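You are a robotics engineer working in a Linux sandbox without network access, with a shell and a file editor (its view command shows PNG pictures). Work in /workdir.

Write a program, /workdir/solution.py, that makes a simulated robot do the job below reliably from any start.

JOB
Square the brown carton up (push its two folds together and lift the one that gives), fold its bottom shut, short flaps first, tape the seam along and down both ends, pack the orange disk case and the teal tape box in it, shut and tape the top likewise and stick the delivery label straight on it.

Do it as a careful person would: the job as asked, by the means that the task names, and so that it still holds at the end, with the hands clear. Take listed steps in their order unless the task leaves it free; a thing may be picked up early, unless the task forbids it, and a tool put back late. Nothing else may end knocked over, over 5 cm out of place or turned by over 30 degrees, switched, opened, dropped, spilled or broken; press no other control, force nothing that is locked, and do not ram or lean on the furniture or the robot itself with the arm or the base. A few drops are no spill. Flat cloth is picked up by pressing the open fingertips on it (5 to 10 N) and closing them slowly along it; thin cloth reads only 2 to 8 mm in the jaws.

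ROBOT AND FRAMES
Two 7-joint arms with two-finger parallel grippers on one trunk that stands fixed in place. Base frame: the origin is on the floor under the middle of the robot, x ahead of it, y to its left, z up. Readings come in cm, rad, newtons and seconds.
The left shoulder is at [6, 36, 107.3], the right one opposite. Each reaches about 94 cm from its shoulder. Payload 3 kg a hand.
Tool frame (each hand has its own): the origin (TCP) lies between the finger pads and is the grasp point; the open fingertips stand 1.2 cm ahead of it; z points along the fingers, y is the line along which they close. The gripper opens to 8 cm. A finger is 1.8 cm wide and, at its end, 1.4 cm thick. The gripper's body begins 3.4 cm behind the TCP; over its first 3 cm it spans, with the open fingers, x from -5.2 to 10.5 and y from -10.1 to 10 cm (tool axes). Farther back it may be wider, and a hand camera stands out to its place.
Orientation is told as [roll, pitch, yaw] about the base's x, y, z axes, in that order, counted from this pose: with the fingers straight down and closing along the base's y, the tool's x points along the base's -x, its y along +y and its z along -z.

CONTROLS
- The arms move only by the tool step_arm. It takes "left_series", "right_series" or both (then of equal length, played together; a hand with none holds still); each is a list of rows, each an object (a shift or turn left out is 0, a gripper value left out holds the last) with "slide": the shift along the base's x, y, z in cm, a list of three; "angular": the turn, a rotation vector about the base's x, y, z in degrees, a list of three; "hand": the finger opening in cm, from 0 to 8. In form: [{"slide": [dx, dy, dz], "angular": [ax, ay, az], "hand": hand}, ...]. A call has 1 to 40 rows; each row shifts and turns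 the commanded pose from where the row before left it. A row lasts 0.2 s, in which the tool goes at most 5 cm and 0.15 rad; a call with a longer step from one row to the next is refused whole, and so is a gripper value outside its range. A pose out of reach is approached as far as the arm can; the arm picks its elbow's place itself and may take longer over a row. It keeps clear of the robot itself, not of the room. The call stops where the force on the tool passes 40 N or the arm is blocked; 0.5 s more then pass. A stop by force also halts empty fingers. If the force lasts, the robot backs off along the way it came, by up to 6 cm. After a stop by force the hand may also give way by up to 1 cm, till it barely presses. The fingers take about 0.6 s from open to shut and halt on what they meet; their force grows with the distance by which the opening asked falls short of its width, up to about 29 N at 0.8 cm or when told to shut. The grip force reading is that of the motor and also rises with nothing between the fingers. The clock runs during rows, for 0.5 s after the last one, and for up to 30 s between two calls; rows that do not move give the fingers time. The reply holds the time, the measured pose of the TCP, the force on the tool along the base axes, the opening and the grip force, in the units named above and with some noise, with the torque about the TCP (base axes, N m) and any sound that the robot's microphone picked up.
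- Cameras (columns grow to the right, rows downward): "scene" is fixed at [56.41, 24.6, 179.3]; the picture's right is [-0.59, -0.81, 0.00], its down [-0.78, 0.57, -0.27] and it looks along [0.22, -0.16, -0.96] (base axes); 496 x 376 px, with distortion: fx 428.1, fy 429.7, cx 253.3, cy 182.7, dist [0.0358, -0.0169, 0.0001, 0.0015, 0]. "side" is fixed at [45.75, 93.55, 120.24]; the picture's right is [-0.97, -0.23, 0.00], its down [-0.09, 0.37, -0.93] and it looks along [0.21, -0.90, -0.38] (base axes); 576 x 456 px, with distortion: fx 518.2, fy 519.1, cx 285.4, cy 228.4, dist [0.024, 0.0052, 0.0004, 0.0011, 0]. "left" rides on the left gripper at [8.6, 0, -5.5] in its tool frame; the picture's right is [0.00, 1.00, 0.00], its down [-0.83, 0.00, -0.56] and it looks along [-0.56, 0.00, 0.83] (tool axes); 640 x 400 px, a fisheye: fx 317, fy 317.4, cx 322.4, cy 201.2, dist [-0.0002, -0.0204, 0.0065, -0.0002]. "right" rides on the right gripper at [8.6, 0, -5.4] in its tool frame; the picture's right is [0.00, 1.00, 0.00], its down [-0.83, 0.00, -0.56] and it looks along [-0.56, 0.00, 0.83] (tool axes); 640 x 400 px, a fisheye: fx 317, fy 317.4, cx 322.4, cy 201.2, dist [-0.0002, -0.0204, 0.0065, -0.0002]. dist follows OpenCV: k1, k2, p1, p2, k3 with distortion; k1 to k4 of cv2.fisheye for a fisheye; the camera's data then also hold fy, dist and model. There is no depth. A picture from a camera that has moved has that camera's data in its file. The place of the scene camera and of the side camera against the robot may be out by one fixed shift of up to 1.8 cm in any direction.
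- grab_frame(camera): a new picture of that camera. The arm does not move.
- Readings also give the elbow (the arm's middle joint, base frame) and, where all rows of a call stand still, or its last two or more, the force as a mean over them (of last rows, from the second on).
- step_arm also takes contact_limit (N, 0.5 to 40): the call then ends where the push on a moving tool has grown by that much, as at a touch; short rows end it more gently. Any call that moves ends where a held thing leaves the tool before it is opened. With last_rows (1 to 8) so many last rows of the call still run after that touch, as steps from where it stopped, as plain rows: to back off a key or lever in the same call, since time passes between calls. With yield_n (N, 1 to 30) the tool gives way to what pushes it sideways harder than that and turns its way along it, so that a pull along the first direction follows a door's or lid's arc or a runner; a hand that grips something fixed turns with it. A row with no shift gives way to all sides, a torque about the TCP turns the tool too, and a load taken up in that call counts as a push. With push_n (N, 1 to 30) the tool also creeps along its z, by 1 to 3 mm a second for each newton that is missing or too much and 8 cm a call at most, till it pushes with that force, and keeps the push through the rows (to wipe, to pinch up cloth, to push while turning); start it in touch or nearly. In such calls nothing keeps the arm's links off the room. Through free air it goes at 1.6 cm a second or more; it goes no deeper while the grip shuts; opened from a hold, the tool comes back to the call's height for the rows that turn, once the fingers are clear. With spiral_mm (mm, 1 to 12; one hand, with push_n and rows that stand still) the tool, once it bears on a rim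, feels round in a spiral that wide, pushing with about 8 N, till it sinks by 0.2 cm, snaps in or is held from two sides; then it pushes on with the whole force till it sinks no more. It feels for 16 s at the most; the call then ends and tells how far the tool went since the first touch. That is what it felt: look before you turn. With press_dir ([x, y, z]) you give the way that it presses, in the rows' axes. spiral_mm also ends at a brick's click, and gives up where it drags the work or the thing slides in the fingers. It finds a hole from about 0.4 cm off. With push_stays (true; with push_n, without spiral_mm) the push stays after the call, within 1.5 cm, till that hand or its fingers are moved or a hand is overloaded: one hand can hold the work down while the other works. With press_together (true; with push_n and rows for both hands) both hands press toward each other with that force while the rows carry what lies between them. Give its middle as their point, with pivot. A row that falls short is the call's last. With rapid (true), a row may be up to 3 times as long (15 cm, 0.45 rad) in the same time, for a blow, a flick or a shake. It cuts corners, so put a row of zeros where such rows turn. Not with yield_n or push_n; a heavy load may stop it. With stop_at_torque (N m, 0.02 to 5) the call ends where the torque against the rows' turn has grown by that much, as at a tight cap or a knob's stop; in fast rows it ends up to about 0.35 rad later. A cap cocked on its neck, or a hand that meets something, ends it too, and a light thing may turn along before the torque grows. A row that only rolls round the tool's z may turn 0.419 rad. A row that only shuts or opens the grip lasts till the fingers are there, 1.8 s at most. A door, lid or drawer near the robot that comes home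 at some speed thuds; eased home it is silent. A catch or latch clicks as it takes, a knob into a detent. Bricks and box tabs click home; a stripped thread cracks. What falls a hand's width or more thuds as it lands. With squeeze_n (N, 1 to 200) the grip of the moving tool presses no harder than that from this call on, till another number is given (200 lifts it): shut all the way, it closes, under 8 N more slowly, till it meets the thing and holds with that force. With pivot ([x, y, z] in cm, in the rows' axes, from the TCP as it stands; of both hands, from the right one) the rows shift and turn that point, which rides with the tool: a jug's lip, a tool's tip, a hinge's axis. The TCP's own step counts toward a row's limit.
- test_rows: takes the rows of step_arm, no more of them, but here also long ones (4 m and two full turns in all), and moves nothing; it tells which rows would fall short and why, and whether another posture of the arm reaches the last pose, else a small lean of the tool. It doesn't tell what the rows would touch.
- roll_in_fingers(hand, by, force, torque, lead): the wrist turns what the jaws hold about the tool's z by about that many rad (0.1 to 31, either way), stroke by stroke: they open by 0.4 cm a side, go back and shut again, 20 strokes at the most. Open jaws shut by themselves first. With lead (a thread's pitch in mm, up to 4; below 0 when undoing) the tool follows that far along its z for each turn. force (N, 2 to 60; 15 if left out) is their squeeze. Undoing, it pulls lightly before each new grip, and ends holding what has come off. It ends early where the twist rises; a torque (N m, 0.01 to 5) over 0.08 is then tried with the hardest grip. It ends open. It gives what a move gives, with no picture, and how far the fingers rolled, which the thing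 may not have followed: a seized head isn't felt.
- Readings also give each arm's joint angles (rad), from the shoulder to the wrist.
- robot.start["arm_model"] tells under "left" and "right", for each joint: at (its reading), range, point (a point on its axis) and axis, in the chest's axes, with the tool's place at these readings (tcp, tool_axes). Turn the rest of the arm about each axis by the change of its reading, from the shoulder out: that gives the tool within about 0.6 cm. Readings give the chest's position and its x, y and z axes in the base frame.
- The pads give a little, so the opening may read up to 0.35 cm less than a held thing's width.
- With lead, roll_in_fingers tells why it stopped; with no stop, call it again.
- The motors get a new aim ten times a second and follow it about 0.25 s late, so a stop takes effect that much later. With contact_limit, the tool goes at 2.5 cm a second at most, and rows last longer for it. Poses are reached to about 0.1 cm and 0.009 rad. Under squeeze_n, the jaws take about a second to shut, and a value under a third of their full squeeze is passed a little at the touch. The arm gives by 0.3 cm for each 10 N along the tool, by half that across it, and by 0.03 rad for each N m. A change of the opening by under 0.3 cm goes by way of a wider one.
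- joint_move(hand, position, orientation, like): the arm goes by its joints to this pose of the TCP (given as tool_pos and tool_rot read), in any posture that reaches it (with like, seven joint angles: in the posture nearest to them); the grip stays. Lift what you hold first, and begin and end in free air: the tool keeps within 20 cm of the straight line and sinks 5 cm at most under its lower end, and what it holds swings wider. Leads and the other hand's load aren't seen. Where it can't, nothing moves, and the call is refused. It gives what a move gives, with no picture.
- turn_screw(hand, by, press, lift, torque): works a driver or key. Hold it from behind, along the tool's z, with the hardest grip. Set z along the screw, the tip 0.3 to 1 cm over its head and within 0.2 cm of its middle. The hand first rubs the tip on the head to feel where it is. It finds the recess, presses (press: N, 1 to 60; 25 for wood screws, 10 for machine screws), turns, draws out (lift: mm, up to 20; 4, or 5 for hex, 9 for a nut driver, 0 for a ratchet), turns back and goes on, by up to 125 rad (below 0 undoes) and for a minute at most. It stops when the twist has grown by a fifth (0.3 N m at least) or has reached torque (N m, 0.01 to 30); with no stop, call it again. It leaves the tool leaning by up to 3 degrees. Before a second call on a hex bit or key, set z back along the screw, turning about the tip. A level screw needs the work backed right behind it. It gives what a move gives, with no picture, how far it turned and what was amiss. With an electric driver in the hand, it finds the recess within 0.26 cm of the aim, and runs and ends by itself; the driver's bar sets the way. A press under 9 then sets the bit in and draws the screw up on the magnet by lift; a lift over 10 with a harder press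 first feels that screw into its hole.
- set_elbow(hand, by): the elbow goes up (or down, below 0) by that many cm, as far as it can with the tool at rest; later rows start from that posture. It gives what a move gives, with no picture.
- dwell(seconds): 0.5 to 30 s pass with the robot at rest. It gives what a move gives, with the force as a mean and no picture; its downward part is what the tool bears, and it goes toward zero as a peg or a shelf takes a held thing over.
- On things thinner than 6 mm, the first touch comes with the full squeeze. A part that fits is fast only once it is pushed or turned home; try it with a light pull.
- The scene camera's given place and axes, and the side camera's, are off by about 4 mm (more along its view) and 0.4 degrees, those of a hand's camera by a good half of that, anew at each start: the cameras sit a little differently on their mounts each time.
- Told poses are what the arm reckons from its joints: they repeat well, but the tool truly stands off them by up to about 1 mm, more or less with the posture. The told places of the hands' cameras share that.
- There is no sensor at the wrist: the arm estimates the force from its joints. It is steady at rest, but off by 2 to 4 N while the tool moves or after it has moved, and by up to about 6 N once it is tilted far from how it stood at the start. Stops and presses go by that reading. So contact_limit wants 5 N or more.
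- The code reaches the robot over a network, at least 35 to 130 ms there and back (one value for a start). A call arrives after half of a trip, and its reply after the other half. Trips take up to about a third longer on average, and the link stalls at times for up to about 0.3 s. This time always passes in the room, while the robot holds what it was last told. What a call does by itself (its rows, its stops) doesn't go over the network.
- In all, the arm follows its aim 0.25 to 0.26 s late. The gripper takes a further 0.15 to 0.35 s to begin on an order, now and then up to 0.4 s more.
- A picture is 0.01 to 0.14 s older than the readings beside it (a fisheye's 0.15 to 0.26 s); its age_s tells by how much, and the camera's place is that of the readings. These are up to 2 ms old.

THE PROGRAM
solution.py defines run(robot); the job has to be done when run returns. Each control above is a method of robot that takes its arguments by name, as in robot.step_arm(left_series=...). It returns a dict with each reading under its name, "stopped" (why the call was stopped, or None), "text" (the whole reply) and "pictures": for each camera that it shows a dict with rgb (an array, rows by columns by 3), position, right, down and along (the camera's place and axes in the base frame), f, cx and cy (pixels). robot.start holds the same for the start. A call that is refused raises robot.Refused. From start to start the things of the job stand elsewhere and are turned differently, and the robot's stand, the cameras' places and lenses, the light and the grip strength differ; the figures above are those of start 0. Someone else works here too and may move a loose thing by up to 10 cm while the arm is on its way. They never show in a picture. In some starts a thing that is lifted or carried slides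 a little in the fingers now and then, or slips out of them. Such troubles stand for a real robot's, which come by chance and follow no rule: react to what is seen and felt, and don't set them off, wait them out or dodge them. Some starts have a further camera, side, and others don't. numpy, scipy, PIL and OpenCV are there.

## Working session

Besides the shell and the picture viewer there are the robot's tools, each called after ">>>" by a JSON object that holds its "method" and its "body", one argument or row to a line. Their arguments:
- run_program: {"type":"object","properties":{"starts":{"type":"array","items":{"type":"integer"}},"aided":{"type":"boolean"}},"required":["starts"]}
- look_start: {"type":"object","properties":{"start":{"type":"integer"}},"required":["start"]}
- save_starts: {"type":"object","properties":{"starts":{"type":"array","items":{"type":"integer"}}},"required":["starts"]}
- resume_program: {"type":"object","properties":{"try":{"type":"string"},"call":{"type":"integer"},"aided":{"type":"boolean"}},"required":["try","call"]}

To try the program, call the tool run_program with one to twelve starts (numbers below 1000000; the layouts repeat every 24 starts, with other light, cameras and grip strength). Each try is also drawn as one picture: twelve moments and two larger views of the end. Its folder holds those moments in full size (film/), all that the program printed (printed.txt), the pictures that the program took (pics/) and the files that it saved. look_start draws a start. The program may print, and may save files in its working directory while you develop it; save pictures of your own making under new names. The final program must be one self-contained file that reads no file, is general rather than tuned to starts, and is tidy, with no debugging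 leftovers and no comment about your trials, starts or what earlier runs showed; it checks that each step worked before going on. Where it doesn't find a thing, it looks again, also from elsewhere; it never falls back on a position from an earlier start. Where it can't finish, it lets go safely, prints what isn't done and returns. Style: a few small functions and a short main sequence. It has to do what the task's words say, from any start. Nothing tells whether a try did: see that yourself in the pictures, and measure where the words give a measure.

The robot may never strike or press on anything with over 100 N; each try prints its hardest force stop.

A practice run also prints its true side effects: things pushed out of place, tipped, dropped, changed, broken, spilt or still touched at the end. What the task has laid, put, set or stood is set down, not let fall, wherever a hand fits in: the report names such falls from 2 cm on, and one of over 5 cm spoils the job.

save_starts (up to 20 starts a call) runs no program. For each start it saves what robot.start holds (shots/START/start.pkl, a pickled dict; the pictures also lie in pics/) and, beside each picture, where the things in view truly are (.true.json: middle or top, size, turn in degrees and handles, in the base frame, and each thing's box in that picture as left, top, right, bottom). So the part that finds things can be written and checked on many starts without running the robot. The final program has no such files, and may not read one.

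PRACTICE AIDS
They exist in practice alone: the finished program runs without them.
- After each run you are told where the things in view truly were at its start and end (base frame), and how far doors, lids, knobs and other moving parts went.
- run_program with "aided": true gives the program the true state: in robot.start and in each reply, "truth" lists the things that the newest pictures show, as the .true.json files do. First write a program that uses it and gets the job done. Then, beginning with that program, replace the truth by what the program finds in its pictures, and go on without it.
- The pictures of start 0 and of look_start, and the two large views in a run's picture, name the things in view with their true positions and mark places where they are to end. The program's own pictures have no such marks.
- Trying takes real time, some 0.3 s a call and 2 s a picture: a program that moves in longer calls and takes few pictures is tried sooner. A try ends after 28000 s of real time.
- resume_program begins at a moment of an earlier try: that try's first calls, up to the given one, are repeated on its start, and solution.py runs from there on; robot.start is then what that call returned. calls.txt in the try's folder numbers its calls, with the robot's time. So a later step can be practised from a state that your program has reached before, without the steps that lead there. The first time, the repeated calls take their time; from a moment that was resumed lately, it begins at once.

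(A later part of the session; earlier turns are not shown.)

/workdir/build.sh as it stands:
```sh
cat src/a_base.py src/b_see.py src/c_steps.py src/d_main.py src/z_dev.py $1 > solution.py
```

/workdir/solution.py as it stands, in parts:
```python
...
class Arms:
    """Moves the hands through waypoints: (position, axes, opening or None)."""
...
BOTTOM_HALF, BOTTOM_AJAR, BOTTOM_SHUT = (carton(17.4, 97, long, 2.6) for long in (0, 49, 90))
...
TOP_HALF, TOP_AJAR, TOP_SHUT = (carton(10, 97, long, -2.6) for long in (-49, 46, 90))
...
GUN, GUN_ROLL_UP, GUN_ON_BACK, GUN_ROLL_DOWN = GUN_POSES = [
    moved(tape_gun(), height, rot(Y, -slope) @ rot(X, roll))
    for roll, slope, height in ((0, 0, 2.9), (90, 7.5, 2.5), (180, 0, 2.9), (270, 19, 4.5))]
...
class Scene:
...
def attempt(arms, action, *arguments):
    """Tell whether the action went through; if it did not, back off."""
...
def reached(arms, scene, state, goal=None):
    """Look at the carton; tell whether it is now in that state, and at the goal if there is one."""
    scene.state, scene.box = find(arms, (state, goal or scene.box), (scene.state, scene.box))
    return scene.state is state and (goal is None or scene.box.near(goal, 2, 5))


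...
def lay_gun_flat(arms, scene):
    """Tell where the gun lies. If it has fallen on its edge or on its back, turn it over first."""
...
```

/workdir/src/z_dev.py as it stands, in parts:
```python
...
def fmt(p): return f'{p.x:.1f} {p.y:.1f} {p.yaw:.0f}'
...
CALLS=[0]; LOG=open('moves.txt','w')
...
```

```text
truly, at the start (base frame, cm): brown carton middle [73.4, -11.4, 75.2], turned -79.0 degrees; orange disk case middle [74.1, 6.4, 76.7], turned -115.0 degrees; brown carton inside top [69.2, -12.2, 82.8], turned -79.0 degrees; teal tape box middle [61.2, 16.2, 76.2], turned 96.0 degrees; delivery label middle [89.0, 7.7, 82.5], turned -100.0 degrees; brown carton back bottom flap middle [67.9, -27.8, 76.1], turned to 0.0 degrees (shut 90.0, open 0.0); brown carton right bottom flap middle [68.8, -30.6, 75.4], turned to -0.0 degrees (shut 90.0, open 0.0); brown carton front bottom flap middle [64.9, -13.1, 75.2], turned to 0.0 degrees (shut 90.0, open 0.0); brown carton left bottom flap middle [64.7, -10.0, 75.8], turned to 0.0 degrees (shut 90.0, open 0.0); brown carton back wall middle [76.3, -26.0, 76.1], turned to 178.0 degrees (shut 90.0, open 0.0); brown carton right wall middle [76.9, -29.0, 75.4], turned to 2.0 degrees (shut 90.0, open 0.0); brown carton left wall middle [72.8, -8.4, 75.8], turned to 2.0 degrees (shut 90.0, open 0.0); red tape gun middle [70.5, -49.1, 77.9], turned -1.0 degrees; brown carton back top flap middle [84.8, -24.3, 76.1], turned to 0.0 degrees (shut 90.0, open 0.0); brown carton right top flap middle [85.0, -27.4, 75.4], turned to -0.0 degrees (shut 90.0, open 0.0); brown carton front top flap middle [81.8, -9.6, 75.2], turned to 0.0 degrees (shut 90.0, open 0.0)
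truly, at the end (base frame, cm): brown carton middle [67.1, -14.8, 80.0], turned 180.0 degrees; orange disk case middle [66.7, -6.2, 77.0], turned 179.0 degrees; brown carton inside top [67.1, -7.2, 75.8], turned 180.0 degrees; teal tape box middle [66.6, -6.2, 79.9], turned 0.0 degrees; delivery label middle [66.8, -3.7, 85.0], turned -90.0 degrees; brown carton right top flap middle [59.8, -7.0, 83.9], turned to 98.5 degrees (shut 90.0, open 0.0); brown carton back top flap middle [66.4, -3.3, 84.8], turned to 90.4 degrees (shut 90.0, open 0.0); brown carton front top flap middle [67.1, -11.0, 84.8], turned to 90.4 degrees (shut 90.0, open 0.0); brown carton right wall middle [56.1, -7.1, 80.0], turned to 87.4 degrees (shut 90.0, open 0.0); brown carton back wall middle [66.5, 0.5, 80.0], turned to 92.6 degrees (shut 90.0, open 0.0); brown carton left top flap middle [73.7, -7.3, 83.9], turned to 98.2 degrees (shut 90.0, open 0.0); brown carton right bottom flap middle [59.9, -7.0, 75.9], turned to 94.3 degrees (shut 90.0, open 0.0); brown carton back bottom flap middle [66.4, -3.3, 75.2], turned to 90.0 degrees (shut 90.0, open 0.0); brown carton front bottom flap middle [67.1, -11.0, 75.2], turned to 90.0 degrees (shut 90.0, open 0.0); brown carton left wall middle [77.4, -7.2, 80.0], turned to 87.4 degrees (shut 90.0, open 0.0); brown carton left bottom flap middle [73.6, -7.3, 75.8], turned to 93.9 degrees (shut 90.0, open 0.0)
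truly, parts that move: brown carton back bottom flap turns from 90 (shut) to 0 (open) degrees: 0 at the start, 0 to 90.5 on the way, 90 at the end; brown carton right bottom flap turns from 90 (shut) to 0 (open) degrees: -0 at the start, -0 to 164.9 on the way, 94.3 at the end; brown carton front bottom flap turns from 90 (shut) to 0 (open) degrees: 0 at the start, -2.1 to 90.5 on the way, 90 at the end; brown carton left bottom flap turns from 90 (shut) to 0 (open) degrees: 0 at the start, 0 to 164 on the way, 93.9 at the end; brown carton back wall turns from 90 (shut) to 0 (open) degrees: 178 at the start, 45 to 178 on the way, 92.6 at the end; brown carton right wall turns from 90 (shut) to 0 (open) degrees: 2 at the start, 2 to 135 on the way, 87.4 at the end; brown carton left wall turns from 90 (shut) to 0 (open) degrees: 2 at the start, 2 to 135 on the way, 87.4 at the end; brown carton back top flap turns from 90 (shut) to 0 (open) degrees: 0 at the start, -98.4 to 90.5 on the way, 90.4 at the end
slide: the fingertips met nothing
tape_seam: stopped in row 1 (right hand): the held thing left the tool; the commanded pose is now the measured one
```

```bash
cd /workdir; ls runs/063_start65; wc -l runs/063_start65/calls.txt; grep -n -i "stop" runs/063_start65/calls.txt | head; sed -n 95,135p runs/063_start65/calls.txt | cut -c1-260
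```

```text
calls.txt
film
film.png
pics
printed.txt
solution.py
283 runs/063_start65/calls.txt
95 216.0 s step_arm
96 221.3 s step_arm
97 222.4 s dwell
98 222.5 s grab_frame
99 222.6 s grab_frame
100 227.9 s step_arm
101 231.9 s step_arm
102 238.5 s dwell
103 239.9 s step_arm
104 242.1 s step_arm
105 244.7 s step_arm
106 245.8 s dwell
107 245.9 s grab_frame
108 246.0 s grab_frame
109 250.4 s step_arm
110 253.0 s step_arm
111 254.2 s dwell
112 254.3 s grab_frame
113 256.7 s step_arm
114 257.8 s dwell
115 257.8 s grab_frame
116 263.7 s step_arm
117 264.8 s dwell
118 264.9 s grab_frame
119 267.7 s step_arm
120 269.3 s step_arm
121 270.8 s step_arm
122 271.9 s step_arm
123 275.4 s step_arm
124 276.8 s step_arm
125 278.0 s step_arm
126 279.4 s step_arm
127 280.9 s step_arm
128 282.7 s step_arm
129 289.3 s step_arm
130 292.2 s step_arm
131 295.0 s step_arm
132 298.8 s step_arm
133 301.5 s step_arm
134 306.5 s step_arm
135 308.5 s step_arm
```

View /workdir/runs/063_start65/film.png

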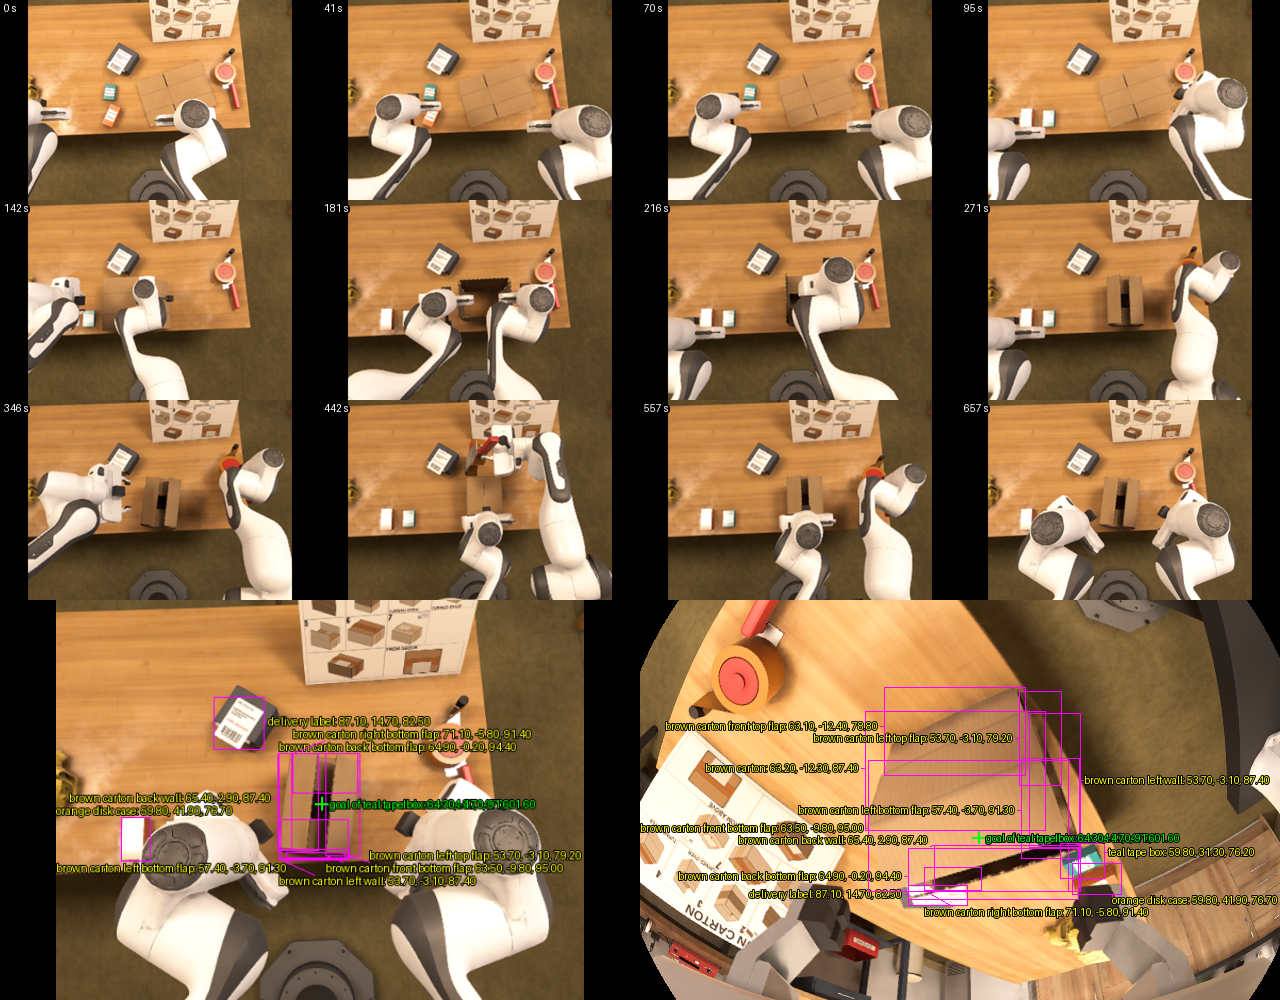

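```bash
cd /workdir && ls runs/063_start65/pics runs/063_start65/film; sed -n 135,283p runs/063_start65/calls.txt | awk '{printf "%s:%s:%s  ", $1,$2,substr($4,1,4)} END{print ""}'; cat ex/g3.py; cat tmp/grid.py
```

```text
runs/063_start65/film:
00_0s.png
01_41s.png
02_70s.png
03_95s.png
04_142s.png
05_181s.png
06_216s.png
07_271s.png
08_346s.png
09_442s.png
10_557s.png
11_657s.png

runs/063_start65/pics:
000_left.json
000_left.png
000_right.json
000_right.png
000_scene.json
000_scene.png
000_side.json
000_side.png
003_left.json
003_left.png
004_right.json
004_right.png
009_right.json
009_right.png
013_right.json
013_right.png
018_left.json
018_left.png
022_left.json
022_left.png
027_left.json
027_left.png
040_left.json
040_left.png
045_left.json
045_left.png
057_left.json
057_left.png
060_left.json
060_left.png
061_right.json
061_right.png
071_left.json
071_left.png
072_right.json
072_right.png
086_left.json
086_left.png
087_right.json
087_right.png
097_left.json
097_left.png
098_right.json
098_right.png
107_left.json
107_left.png
108_right.json
108_right.png
121_left.json
121_left.png
122_right.json
122_right.png
132_left.json
132_left.png
133_right.json
133_right.png
137_right.json
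137_right.png
141_right.json
141_right.png
144_right.json
144_right.png
185_right.json
185_right.png
188_right.json
188_right.png
192_left.json
192_left.png
193_right.json
193_right.png
202_left.json
202_left.png
203_right.json
203_right.png
207_right.json
207_right.png
210_right.json
210_right.png
214_right.json
214_right.png
244_right.json
244_right.png
247_right.json
247_right.png
251_left.json
251_left.png
252_right.json
252_right.png
255_left.json
255_left.png
256_right.json
256_right.png
265_left.json
265_left.png
266_right.json
266_right.png
270_right.json
270_right.png
273_right.json
273_right.png
276_right.json
276_right.png
315_right.json
315_right.png
318_right.json
318_right.png
321_left.json
321_left.png
322_right.json
322_right.png
135:308.5:step  136:315.5:step  137:320.1:step  138:321.6:step  139:324.0:step  140:328.6:step  141:330.2:step  142:331.8:step  143:333.5:step  144:337.6:step  145:340.2:step  146:346.2:step  147:347.8:step  148:349.8:step  149:351.1:step  150:353.3:step  151:356.9:step  152:359.4:step  153:360.5:dwel  154:360.5:grab  155:363.0:step  156:364.0:dwel  157:364.1:grab  158:370.5:step  159:371.5:dwel  160:371.6:grab  161:371.7:grab  162:380.2:step  163:381.6:step  164:388.6:step  165:390.6:step  166:392.6:step  167:398.0:step  168:399.1:dwel  169:399.1:grab  170:399.2:grab  171:403.0:step  172:405.6:step  173:406.6:dwel  174:406.7:grab  175:409.1:step  176:410.2:dwel  177:410.2:grab  178:415.9:step  179:416.9:dwel  180:417.0:grab  181:420.1:step  182:421.4:step  183:422.9:step  184:423.9:step  185:427.1:step  186:428.5:step  187:429.7:step  188:431.1:step  189:432.6:step  190:434.4:step  191:441.5:step  192:444.5:step  193:447.5:step  194:451.1:step  195:453.8:step  196:458.8:step  197:460.5:step  198:462.2:step  199:464.4:step  200:470.6:step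  201:472.1:step  202:474.3:step  203:475.5:step  204:477.7:step  205:481.3:step  206:483.7:step  207:484.7:dwel  208:484.8:grab  209:487.2:step  210:488.3:dwel  211:488.4:grab  212:494.6:step  213:495.6:dwel  214:495.7:grab  215:495.8:grab  216:499.1:step  217:500.2:dwel  218:500.3:grab  219:500.4:grab  220:509.3:step  221:510.7:step  222:517.7:step  223:519.7:step  224:521.6:step  225:527.1:step  226:528.2:dwel  227:528.3:grab  228:528.4:grab  229:532.5:step  230:535.0:step  231:536.1:dwel  232:536.2:grab  233:538.7:step  234:539.8:dwel  235:539.9:grab  236:545.3:step  237:546.4:dwel  238:546.4:grab  239:549.2:step  240:551.0:step  241:552.4:step  242:553.6:step  243:556.8:step  244:558.1:step  245:559.3:step  246:560.7:step  247:562.3:step  248:564.0:step  249:570.4:step  250:573.4:step  251:576.2:step  252:579.7:step  253:582.5:step  254:587.5:step  255:589.4:step  256:596.4:step  257:601.0:step  258:602.6:step  259:605.0:step  260:609.5:step  261:611.1:step  262:612.7:step  263:614.3:step  264:618.3:step  265:620.9:step  266:627.0:step  267:628.6:step  268:630.6:step  269:632.6:step  270:634.8:step  271:638.4:step  272:640.8:step  273:641.8:dwel  274:641.9:grab  275:644.3:step  276:645.4:dwel  277:645.5:grab  278:652.1:step  279:653.2:dwel  280:653.2:grab  281:653.4:grab  282:655.8:step  283:656.8:step  
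def roll_by(arms, lying, gun, spot, roll, width):
    def pose(roll, height, back=0):
        return spot.pose(vec(-2.7, 0, height), hand(0, roll), None, Z * back)
    low = 0.7 + 10.2 * sin(abs(roll)) - 3.4 * cos(roll)
    take(arms, RIGHT, lying, gun, spot, vec(-2.7, 0, lying.height - 0.2), hand(), width, 200)
    arms.move(RIGHT, arms.shifted(RIGHT, Z * 10), pose(0, 13), pose(roll, 13), step=3)
    arms.move(RIGHT, pose(roll, low), step=0.5, contact_limit=8)
    arms.release(RIGHT, 6)
    arms.move(RIGHT, pose(roll, low + 0.5, 10), step=1)
    arms.move(RIGHT, pose(roll / 2, 24, 5))
_find=find
def find(arms,*g):
    t,p=_find(arms,*g); print('  found',f'#{CALLS[0]}',KEY[id(t)],fmt(p),flush=True); return t,p
def run(robot):
    arms=Arms(robot); box=Place(65,-7); home=Place(72.1,-60.2,6); spot=Place(65,-44)
    scene=Scene(box,box,[],home,BOTTOM_AJAR,box,{GUN:home})
    try:
        for rep in range(2):
            t,g=find(arms,*[(p,Place(64,-45) if rep==0 else home) for p in GUN_POSES])
            for _ in range(4):
                if t is GUN_ON_BACK: break
                roll_by(arms,t,g,spot,*{GUN:(75,2.2),GUN_ROLL_UP:(50,3.4),GUN_ROLL_DOWN:(-50,3.4)}[t]); t,g=find(arms,*[(p,spot) for p in GUN_POSES])
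            print('recover'); put_gun_away(arms,scene)
    except Failed as e: print('FAILED',e)
import sys
from PIL import Image,ImageDraw
out,cols,scale,*fs=sys.argv[1:]; cols=int(cols); scale=float(scale); crop=None
if ',' in fs[0]: crop=tuple(map(int,fs.pop(0).split(',')))
ims=[Image.open(f).convert('RGB') for f in fs]
if crop: ims=[i.crop(crop) for i in ims]
ims=[i.resize((int(i.width*scale),int(i.height*scale)),Image.LANCZOS) for i in ims]
w=max(i.width for i in ims);h=max(i.height for i in ims)
o=Image.new('RGB',(w*cols,h*-(-len(ims)//cols)))
for k,(i,f) in enumerate(zip(ims,fs)):
    ImageDraw.Draw(i).text((3,3),f[-34:],fill=(0,255,0)); o.paste(i,(k%cols*w,k//cols*h))
o.save(out)
```

```bash
cd /workdir && cat > ex/t1.py <<'EOF'
SNAP=[False]
_follow=Arms.follow
def follow(s,*a,**k):
    try: return _follow(s,*a,**k)
    finally:
        if SNAP[0]:
            n=CALLS[0]
            for c in CAMS:
                with suppress(s.robot.Refused): cv2.imwrite(f's_{c}_{n:03d}.png',s.robot.grab_frame(camera=c)['pictures'][c]['rgb'][...,::-1])
Arms.follow=follow
_hs=hold_shut
def hold_shut(arms,*a):
    SNAP[0]=True; _hs(arms,*a)
def run(robot):
    arms=Arms(robot); scene=Scene(BOX,BOX,[],HOME,STATE,BOX,{GUN:HOME})
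    reached(arms,scene,STATE); print(fmt(scene.box))
    shut = BOTTOM_SHUT if scene.state is BOTTOM_AJAR else TOP_SHUT
    taped = attempt(arms, tape_seam, scene.box, shut.height, lay_gun_flat(arms, scene), scene.gun_home)
    SNAP[0]=False; print(taped)
EOF
sh build.sh ex/t1.py; echo "CAMS=('side','right'); BOX=Place(65,-7); HOME=Place(72.2,-41.7,8); STATE=BOTTOM_AJAR" >> solution.py; python3 -c "import solution"; rm -f looks.txt moves.txt
python3 tmp/grid.py tmp/o.png 3 0.7 runs/063_start65/pics/{137,141,144,185,188,207,210,244,247}_right.png
```

```text
(no output)
```

>>> {"method": "resume_program", "body": {
  "try": "063_start65",
  "call": 104
}}

```text
start 65: the program ran to its end; ended at 345 s after 87 calls; force stops 0; side effects: delivery gun is still touched; picture: runs/064_start65/film.png
truly, at the start (base frame, cm): brown carton middle [68.8, -5.9, 75.2], turned -74.0 degrees; orange disk case middle [60.8, 19.7, 76.7], turned 65.0 degrees; brown carton inside top [64.8, -7.1, 82.8], turned -74.0 degrees; teal tape box middle [72.9, 20.8, 76.2], turned -98.0 degrees; delivery label middle [87.1, 14.7, 82.5], turned -123.0 degrees; brown carton left bottom flap middle [60.0, -5.3, 75.8], turned to 0.0 degrees (shut 90.0, open 0.0); brown carton front bottom flap middle [60.5, -8.3, 75.2], turned to 0.0 degrees (shut 90.0, open 0.0); brown carton back bottom flap middle [64.7, -22.7, 76.1], turned to 0.0 degrees (shut 90.0, open 0.0); brown carton left wall middle [68.0, -3.0, 75.8], turned to 2.0 degrees (shut 90.0, open 0.0); brown carton right bottom flap middle [66.0, -25.5, 75.4], turned to -0.0 degrees (shut 90.0, open 0.0); brown carton back wall middle [73.0, -20.3, 76.1], turned to 178.0 degrees (shut 90.0, open 0.0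); brown carton right wall middle [73.9, -23.2, 75.4], turned to 2.0 degrees (shut 90.0, open 0.0); brown carton left top flap middle [75.9, -0.7, 75.8], turned to 0.0 degrees (shut 90.0, open 0.0); brown carton front top flap middle [77.1, -3.5, 75.2], turned to 0.0 degrees (shut 90.0, open 0.0); brown carton back top flap middle [81.3, -17.8, 76.1], turned to 0.0 degrees (shut 90.0, open 0.0); red tape gun middle [76.6, -39.8, 77.9], turned 8.0 degrees
truly, at the end (base frame, cm): brown carton middle [67.7, -11.5, 87.4], turned -3.0 degrees; orange disk case middle [59.8, 41.9, 76.7], turned 90.0 degrees; brown carton inside top [68.1, -3.8, 91.6], turned -3.0 degrees; teal tape box middle [59.8, 31.3, 76.2], turned -91.0 degrees; delivery label middle [87.1, 14.7, 82.5], turned -123.0 degrees; red tape gun middle [55.6, -28.9, 118.2], turned 37.0 degrees; brown carton back bottom flap middle [68.0, 0.8, 94.5], turned to 53.8 degrees (shut 90.0, open 0.0); brown carton left bottom flap middle [61.1, -3.4, 91.3], turned to 97.5 degrees (shut 90.0, open 0.0); brown carton front bottom flap middle [67.8, -9.7, 95.6], turned to 27.3 degrees (shut 90.0, open 0.0); brown carton back wall middle [68.2, 3.9, 87.4], turned to 88.9 degrees (shut 90.0, open 0.0); brown carton right bottom flap middle [74.8, -4.2, 91.4], turned to 96.7 degrees (shut 90.0, open 0.0); brown carton left wall middle [57.3, -3.3, 87.4], turned to 91.1 degrees (shut 90.0, open 0.0); brown carton back top flap middle [68.2, 3.8, 78.8], turned to 1.9 degrees (shut 90.0, open 0.0); brown carton left top flap middle [57.3, -3.3, 79.2], turned to -0.0 degrees (shut 90.0, open 0.0); brown carton front top flap middle [67.7, -11.5, 78.8], turned to -1.1 degrees (shut 90.0, open 0.0); label feeder middle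 [89.2, 13.3, 78.7], turned -123.0 degrees
truly, parts that move: brown carton left bottom flap turns from 90 (shut) to 0 (open) degrees: 0 at the start, 0 to 163.9 on the way, 97.5 at the end; brown carton front bottom flap turns from 90 (shut) to 0 (open) degrees: 0 at the start, -2 to 90.5 on the way, 27.3 at the end; brown carton back bottom flap turns from 90 (shut) to 0 (open) degrees: 0 at the start, 0 to 91.1 on the way, 53.8 at the end; brown carton left wall turns from 90 (shut) to 0 (open) degrees: 2 at the start, 2 to 135 on the way, 91.1 at the end; brown carton right bottom flap turns from 90 (shut) to 0 (open) degrees: -0 at the start, -0 to 162.9 on the way, 96.7 at the end; brown carton back wall turns from 90 (shut) to 0 (open) degrees: 178 at the start, 45 to 178 on the way, 88.9 at the end; brown carton right wall turns from 90 (shut) to 0 (open) degrees: 2 at the start, 2 to 135 on the way, 87.4 at the end; brown carton left top flap turns from 90 (shut) to 0 (open) degrees: 0 at the start, 0 to 0 on the way, -0 at the end
64.9 -7.2 -0
True
```

View /workdir/tmp/o.png

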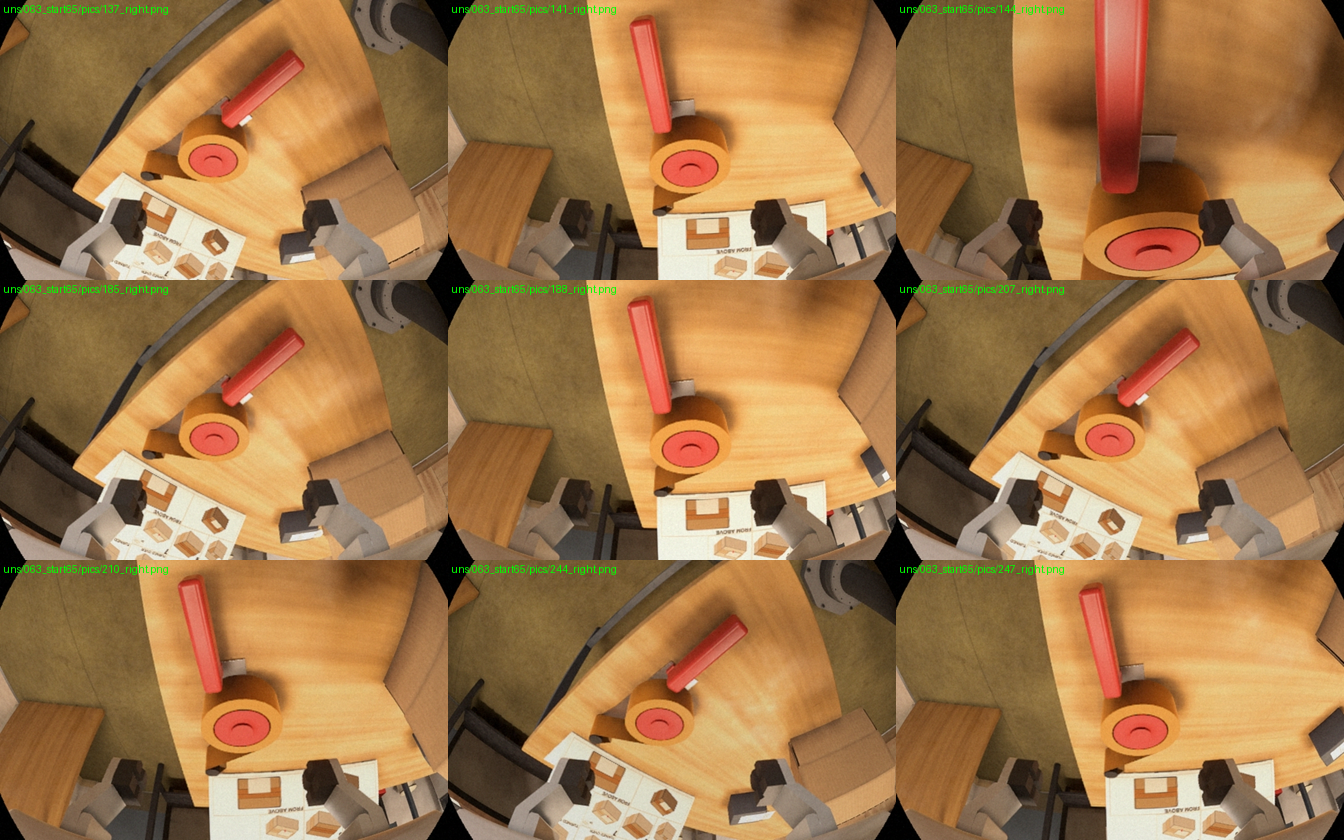

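```bash
cd /workdir && cd runs/064_start65 && cat moves.txt | cut -c1-220 | tail -32; ls s_side*|wc -l; cd ../..; python3 tmp/grid.py tmp/o.png 4 1.1 140,60,460,330 $(ls runs/064_start65/s_side_* | sed -n '5,20p')
```

```text
#7 take_pictures:417 t254.6 | l p[52.01 30.0 109.06] F[0.5 -0.6 0.0] o7.96 g0 | r p[68.6 -48.77 99.17] F[-0.7 -0.7 -2.5] o8.0 g0  
#9 take_pictures:416 t257.9 | l p[52.01 30.0 109.06] F[0.9 -1.0 0.3] o7.96 g0 | r p[66.98 -40.28 94.94] F[0.5 -0.4 -2.0] o8.0 g0  
#10 take_pictures:417 t258.9 | l p[52.01 30.0 109.06] F[1.0 -0.7 0.0] o7.96 g0 | r p[66.98 -40.26 94.93] F[0.7 -1.2 -1.8] o8.0 g0  
#12 take:500 t264.9 | l p[52.01 30.01 109.06] F[0.0 -1.1 0.0] o7.96 g0 | r p[73.16 -41.96 83.06] F[0.5 0.0 -2.0] o8.0 g0  
#13 last_look:433 t266.0 | l p[52.01 30.0 109.06] F[-0.3 -0.7 -0.2] o7.96 g0 | r p[73.15 -41.94 83.07] F[0.4 -0.1 -1.6] o8.0 g0  
#15 take:502 t268.9 | l p[52.01 30.0 109.06] F[0.9 -0.6 -0.3] o7.96 g0 | r p[73.12 -41.99 78.0] F[0.0 -1.7 -1.5] o8.0 g0  
#16 take:503 t270.3 | l p[52.01 30.0 109.06] F[0.7 -0.3 -0.1] o7.96 g0 | r p[73.12 -42.0 78.02] F[0.4 -0.5 0.3] o2.2 g20  
#17 take_gun:726 t271.7 | l p[52.04 29.99 109.05] F[0.5 -1.0 -0.3] o7.96 g0 | r p[73.09 -41.94 88.01] F[0.3 0.7 -4.6] o2.2 g20  
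#18 tape_seam:731 t272.6 | l p[52.02 30.0 109.04] F[-0.5 -1.9 -0.6] o7.96 g0 | r p[67.93 -42.21 89.96] F[0.8 0.1 -7.4] o2.2 g20  
#19 hold_shut:656 t275.8 | l p[57.2 -7.2 99.14] F[-0.8 0.0 0.8] o7.96 g0 | r p[67.95 -42.24 89.94] F[-0.5 -1.7 -7.4] o2.2 g20  
#20 hold_shut:659 t277.4 | l p[57.2 -7.22 97.98] F[-0.5 -1.4 0.1] o7.36 g0 | r p[67.95 -42.26 89.94] F[0.4 -2.0 -7.9] o2.2 g20  
#21 hold_shut:659 t278.9 | l p[57.26 -7.2 97.3] F[-0.5 -0.8 1.7] o6.0 g0 | r p[67.95 -42.26 89.94] F[-0.8 -1.8 -8.1] o2.2 g20  
#22 hold_shut:659 t280.7 | l p[57.25 -7.24 96.34] F[1.2 -0.6 3.8] o4.78 g0 | r p[67.94 -42.26 89.94] F[-1.0 -0.8 -6.5] o2.2 g20  
#23 hold_shut:659 t282.5 | l p[57.27 -7.28 95.18] F[-0.4 0.2 6.6] o3.94 g0 | r p[67.94 -42.26 89.95] F[-1.0 -0.7 -4.5] o2.2 g20  
#24 hold_shut:660 t284.5 | l p[57.24 -7.29 93.77] F[-0.7 0.7 10.4] o3.86 g0 | r p[67.93 -42.26 89.95] F[0.0 -1.4 -6.3] o2.2 g20  
#25 run_tape:698 t291.1 | l p[57.24 -7.29 93.76] F[0.0 0.2 9.0] o3.88 g0 | r p[81.58 -7.38 105.87] F[4.6 2.4 -5.5] o2.2 g19  
#26 run_tape:699 t294.2 | l p[57.22 -7.3 93.76] F[-1.4 0.3 8.1] o3.88 g0 | r p[78.33 -7.49 109.18] F[5.3 1.3 -4.9] o2.36 g20  
#27 run_tape:701 t297.2 | l p[57.23 -7.31 93.76] F[-0.5 -0.3 8.2] o3.88 g0 | r p[78.71 -7.38 111.86] F[3.6 0.9 -4.5] o2.2 g20  
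#28 run_tape:702 t300.4 | l p[57.24 -7.3 93.88] F[0.6 1.1 2.1] o3.96 g0 | r p[78.64 -7.49 111.15] F[2.9 1.9 -1.3] o2.2 g20  stopped in row 12 (right hand): the force on the tool changed by as much as was asked; the comma
#29 run_tape:705 t303.3 | l p[57.24 -7.31 93.88] F[0.9 1.2 2.9] o3.96 g0 | r p[73.02 -7.44 111.01] F[4.9 2.1 0.6] o2.2 g20  
#30 run_tape:706 t308.5 | l p[64.96 -1.46 95.7] F[-1.1 1.0 1.0] o7.96 g0 | r p[73.0 -7.52 111.05] F[2.1 -2.3 2.8] o2.22 g20  
#31 run_tape:707 t310.6 | l p[64.92 -1.56 93.9] F[-2.5 0.2 14.1] o7.96 g0 | r p[72.96 -7.52 111.09] F[1.1 1.8 2.3] o2.2 g20  
#32 run_tape:708 t317.8 | l p[64.9 -1.64 93.86] F[-2.9 -1.4 12.8] o8.0 g1 | r p[48.77 -7.4 109.94] F[3.4 1.4 -4.8] o2.2 g20  
#33 run_tape:709 t322.8 | l p[64.9 -1.63 93.86] F[-2.1 -1.1 13.3] o7.98 g0 | r p[37.0 -7.49 101.39] F[4.2 1.4 0.0] o2.32 g20  
#34 run_tape:710 t324.6 | l p[65.1 -1.44 93.87] F[2.3 1.3 12.2] o7.96 g0 | r p[38.37 -7.37 101.49] F[-7.0 -1.1 2.0] o2.28 g20  
#35 run_tape:712 t327.1 | l p[65.12 -1.48 93.85] F[2.4 1.0 12.0] o7.96 g0 | r p[38.63 -7.43 98.24] F[-7.1 0.3 3.1] o2.64 g20  
#36 run_tape:715 t331.9 | l p[65.08 -1.62 93.82] F[4.2 -1.1 10.0] o7.92 g0 | r p[44.0 -7.33 103.89] F[-8.3 2.3 3.2] o2.88 g20  
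#37 run_tape:715 t333.7 | l p[65.07 -1.61 93.82] F[2.9 -0.8 11.3] o7.92 g0 | r p[45.55 -7.28 104.84] F[-8.0 2.1 6.5] o2.96 g20  
#38 run_tape:715 t335.4 | l p[65.08 -1.59 93.81] F[6.4 -2.8 9.2] o7.88 g0 | r p[47.27 -7.25 105.84] F[-15.7 1.7 12.2] o2.96 g20  
#39 run_tape:715 t337.2 | l p[65.28 -1.48 93.76] F[9.9 -2.9 5.3] o7.7 g0 | r p[48.89 -7.08 106.86] F[-20.9 2.3 27.0] o2.94 g20  
#40 run_tape:718 t341.6 | l p[64.89 -1.76 93.75] F[-1.1 -4.7 10.3] o7.94 g0 | r p[53.07 -29.43 122.22] F[3.3 -0.9 -7.4] o2.2 g20  
#41 run_tape:719 t344.4 | l p[64.9 6.89 107.69] F[-0.9 -2.4 -0.1] o7.96 g0 | r p[53.12 -29.43 122.2] F[2.6 1.3 -7.0] o2.2 g20  
23
```

View /workdir/tmp/o.png

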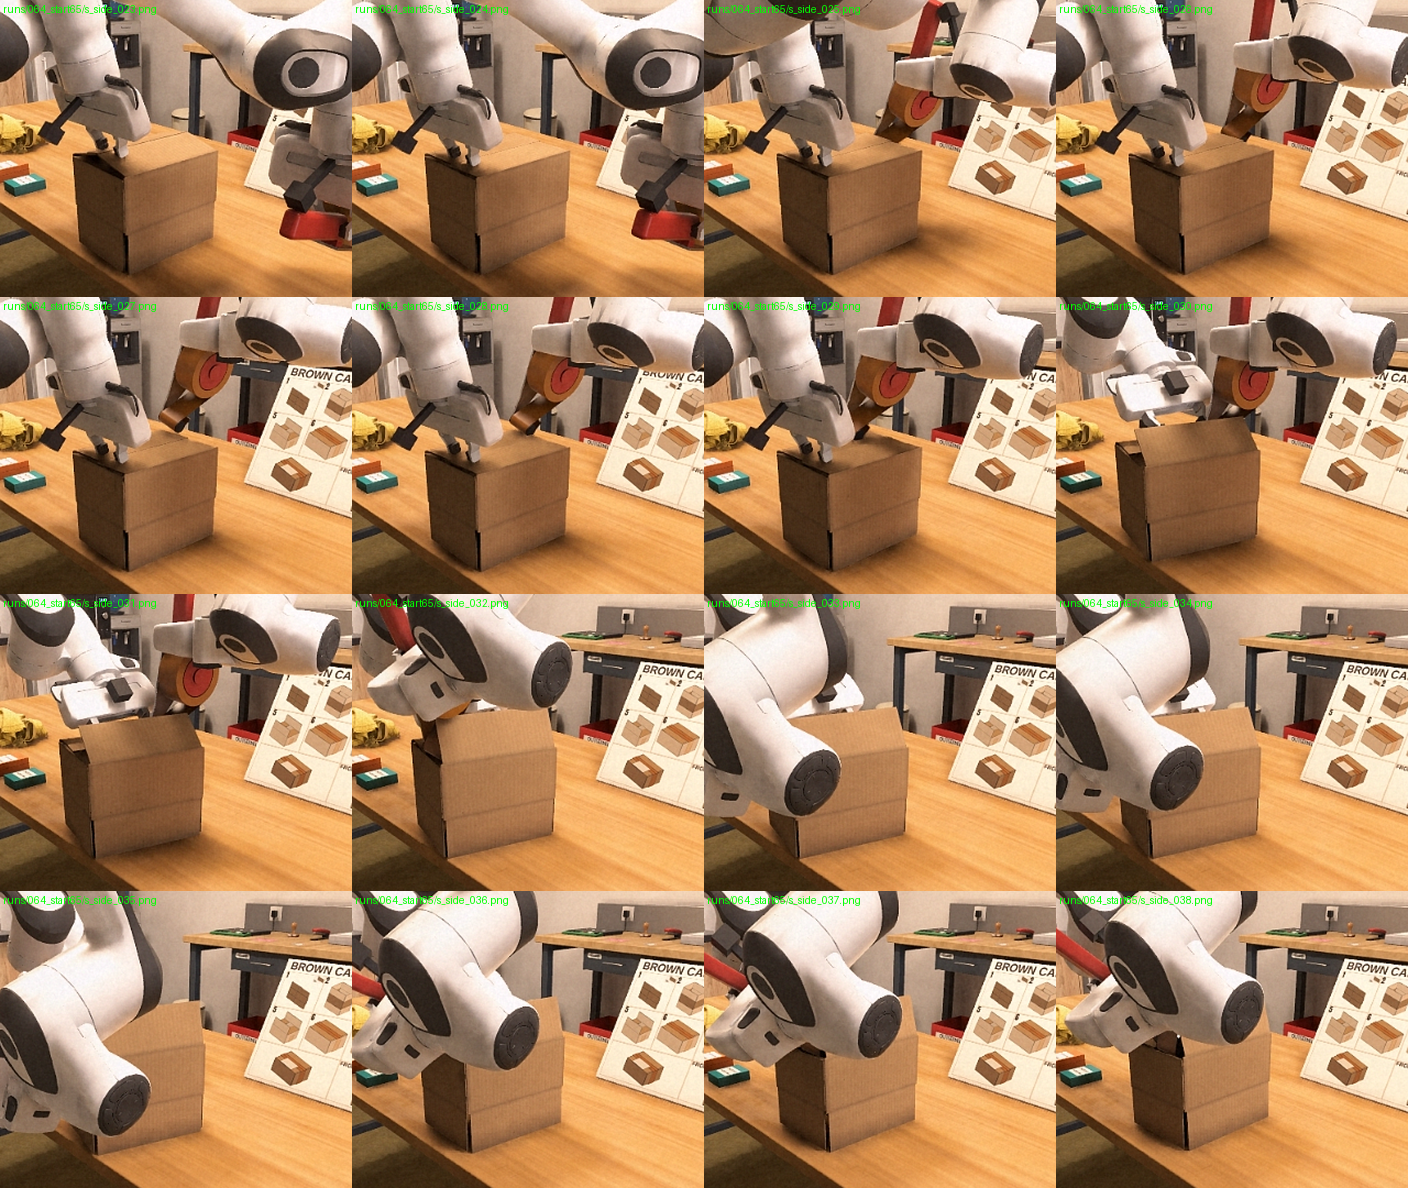

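```bash
cd /workdir && grep -h -E "run_tape" runs/051_start57/moves.txt | head -16 | cut -c1-200; for d in runs/051_*; do echo $d $(grep -h -E "run_tape" $d/moves.txt | sed -n '1p;2p' | sed -E 's/.*\| r p\[[^]]*\] //' ); done; python3 tmp/grid.py tmp/o.png 3 2.0 190,90,430,320 runs/064_start65/s_side_0{24,25,26,27,28,29}.png
```

```text
#129 run_tape:665 t306.9 | l p[57.49 -7.23 93.7] F[-0.1 -0.2 12.1] o3.92 g0 | r p[82.03 -7.36 105.75] F[-1.6 0.0 -3.2] o2.19 g41  
#130 run_tape:666 t309.9 | l p[57.31 -7.31 93.73] F[-5.4 0.8 13.2] o3.94 g0 | r p[78.84 -7.52 109.12] F[7.6 -1.5 -4.6] o2.27 g41 rip, rip 
#131 run_tape:668 t312.7 | l p[57.49 -7.31 93.69] F[0.4 0.5 13.4] o3.94 g0 | r p[79.08 -7.38 111.85] F[-0.8 -1.1 -3.5] o2.19 g41  
#132 run_tape:669 t315.1 | l p[57.48 -7.29 93.72] F[0.7 -0.3 2.2] o3.97 g0 | r p[79.07 -7.41 111.38] F[0.0 -0.2 -0.6] o2.19 g41 rip stopped in row 9 (right hand): the force on the tool changed by as m
#133 run_tape:672 t317.9 | l p[57.47 -7.3 93.72] F[-0.1 -0.8 0.3] o3.97 g0 | r p[73.31 -7.35 111.4] F[0.4 -0.2 4.8] o2.19 g41 rip, rip 
#134 run_tape:673 t322.9 | l p[65.38 -1.35 95.83] F[1.9 -0.9 0.5] o7.99 g0 | r p[73.27 -7.38 111.38] F[-1.8 -0.9 6.7] o2.19 g41  
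#135 run_tape:674 t324.9 | l p[65.27 -1.46 93.8] F[0.4 -2.0 7.6] o7.99 g0 | r p[73.23 -7.35 111.37] F[-0.3 -0.1 5.4] o2.19 g41  
#136 run_tape:675 t331.9 | l p[65.26 -1.48 93.8] F[-0.2 -1.1 9.1] o7.99 g0 | r p[49.12 -7.38 110.54] F[-0.3 -0.5 5.9] o2.19 g41 rip, rip, rip, rip 
#137 run_tape:676 t336.7 | l p[65.28 -1.47 93.81] F[-1.0 -1.0 9.1] o7.99 g0 | r p[37.16 -7.44 101.45] F[-1.1 -0.8 -4.1] o2.19 g41  
#138 run_tape:677 t338.3 | l p[65.47 -1.38 93.83] F[3.4 -0.9 8.0] o7.94 g0 | r p[38.72 -7.39 101.41] F[-7.4 -1.6 -3.1] o2.19 g41 rip 
#139 run_tape:679 t340.7 | l p[65.43 -1.41 93.83] F[1.5 -1.8 8.1] o7.97 g0 | r p[38.85 -7.38 98.21] F[-6.5 -0.3 -2.8] o2.19 g41 rip, rip 
#140 run_tape:682 t345.4 | l p[65.4 -1.41 93.81] F[0.7 -1.1 8.4] o7.97 g0 | r p[44.45 -7.38 103.77] F[-0.1 -0.7 -4.7] o2.19 g41  
#141 run_tape:682 t347.0 | l p[65.4 -1.41 93.81] F[1.4 -0.6 7.8] o7.97 g0 | r p[46.07 -7.39 104.71] F[-3.2 -1.3 -4.8] o2.19 g41 snap 
#142 run_tape:685 t351.2 | l p[65.38 -1.42 93.81] F[0.8 -0.9 8.7] o7.97 g0 | r p[53.4 -29.39 122.47] F[-1.5 -0.1 -3.5] o2.19 g41  
#143 run_tape:686 t353.8 | l p[65.29 7.08 107.8] F[0.5 -1.3 -0.6] o7.99 g0 | r p[53.39 -29.4 122.5] F[-0.9 -0.3 -3.2] o2.19 g41  
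#280 run_tape:665 t645.9 | l p[57.07 -7.94 86.32] F[-0.8 -1.0 13.3] o3.92 g0 | r p[81.27 -6.98 98.55] F[-0.7 -1.2 -5.4] o2.19 g41  
runs/051_start48 F[-0.4 0.0 -4.0] o2.18 g42 F[7.5 -1.0 -5.2] o2.27 g42 rip, rip
runs/051_start49 F[0.1 3.1 -1.8] o2.21 g21 F[5.3 3.7 -1.9] o2.37 g21
runs/051_start50 F[-1.1 -1.8 -3.5] o2.18 g31 F[7.2 -2.9 -5.3] o2.3 g32 rip, rip
runs/051_start51 F[-0.5 0.8 0.7] o0.0 g24 stopped in row 13 (right hand): the held thing left the tool; the commanded pose is now the measured one F[0.3 1.3 -1.8] o2.2 g30
runs/051_start52 F[-1.3 -1.5 -6.7] o2.2 g37 F[6.5 -0.7 -6.9] o2.29 g38 rip, rip
runs/051_start53 F[1.9 -3.5 -6.8] o2.19 g30 F[7.4 -4.0 -8.9] o2.3 g30 rip, rip
runs/051_start54
runs/051_start55 F[0.4 0.0 -5.0] o2.19 g44 F[8.2 -1.1 -5.7] o2.28 g44 rip, rip
runs/051_start56 F[-1.3 -6.0 -1.8] o2.19 g41 F[6.8 -3.9 -3.3] o2.28 g41 rip, rip
runs/051_start57 F[-1.6 0.0 -3.2] o2.19 g41 F[7.6 -1.5 -4.6] o2.27 g41 rip, rip
runs/051_start58 F[-0.3 5.6 0.0] o0.0 g31 stopped in row 15 (right hand): the held thing left the tool; the commanded pose is now the measured one F[-0.8 7.3 -3.6] o2.18 g40
runs/051_start59 F[-0.7 7.4 -2.0] o2.2 g28 F[4.6 6.9 -2.5] o2.33 g28 rip, rip
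```

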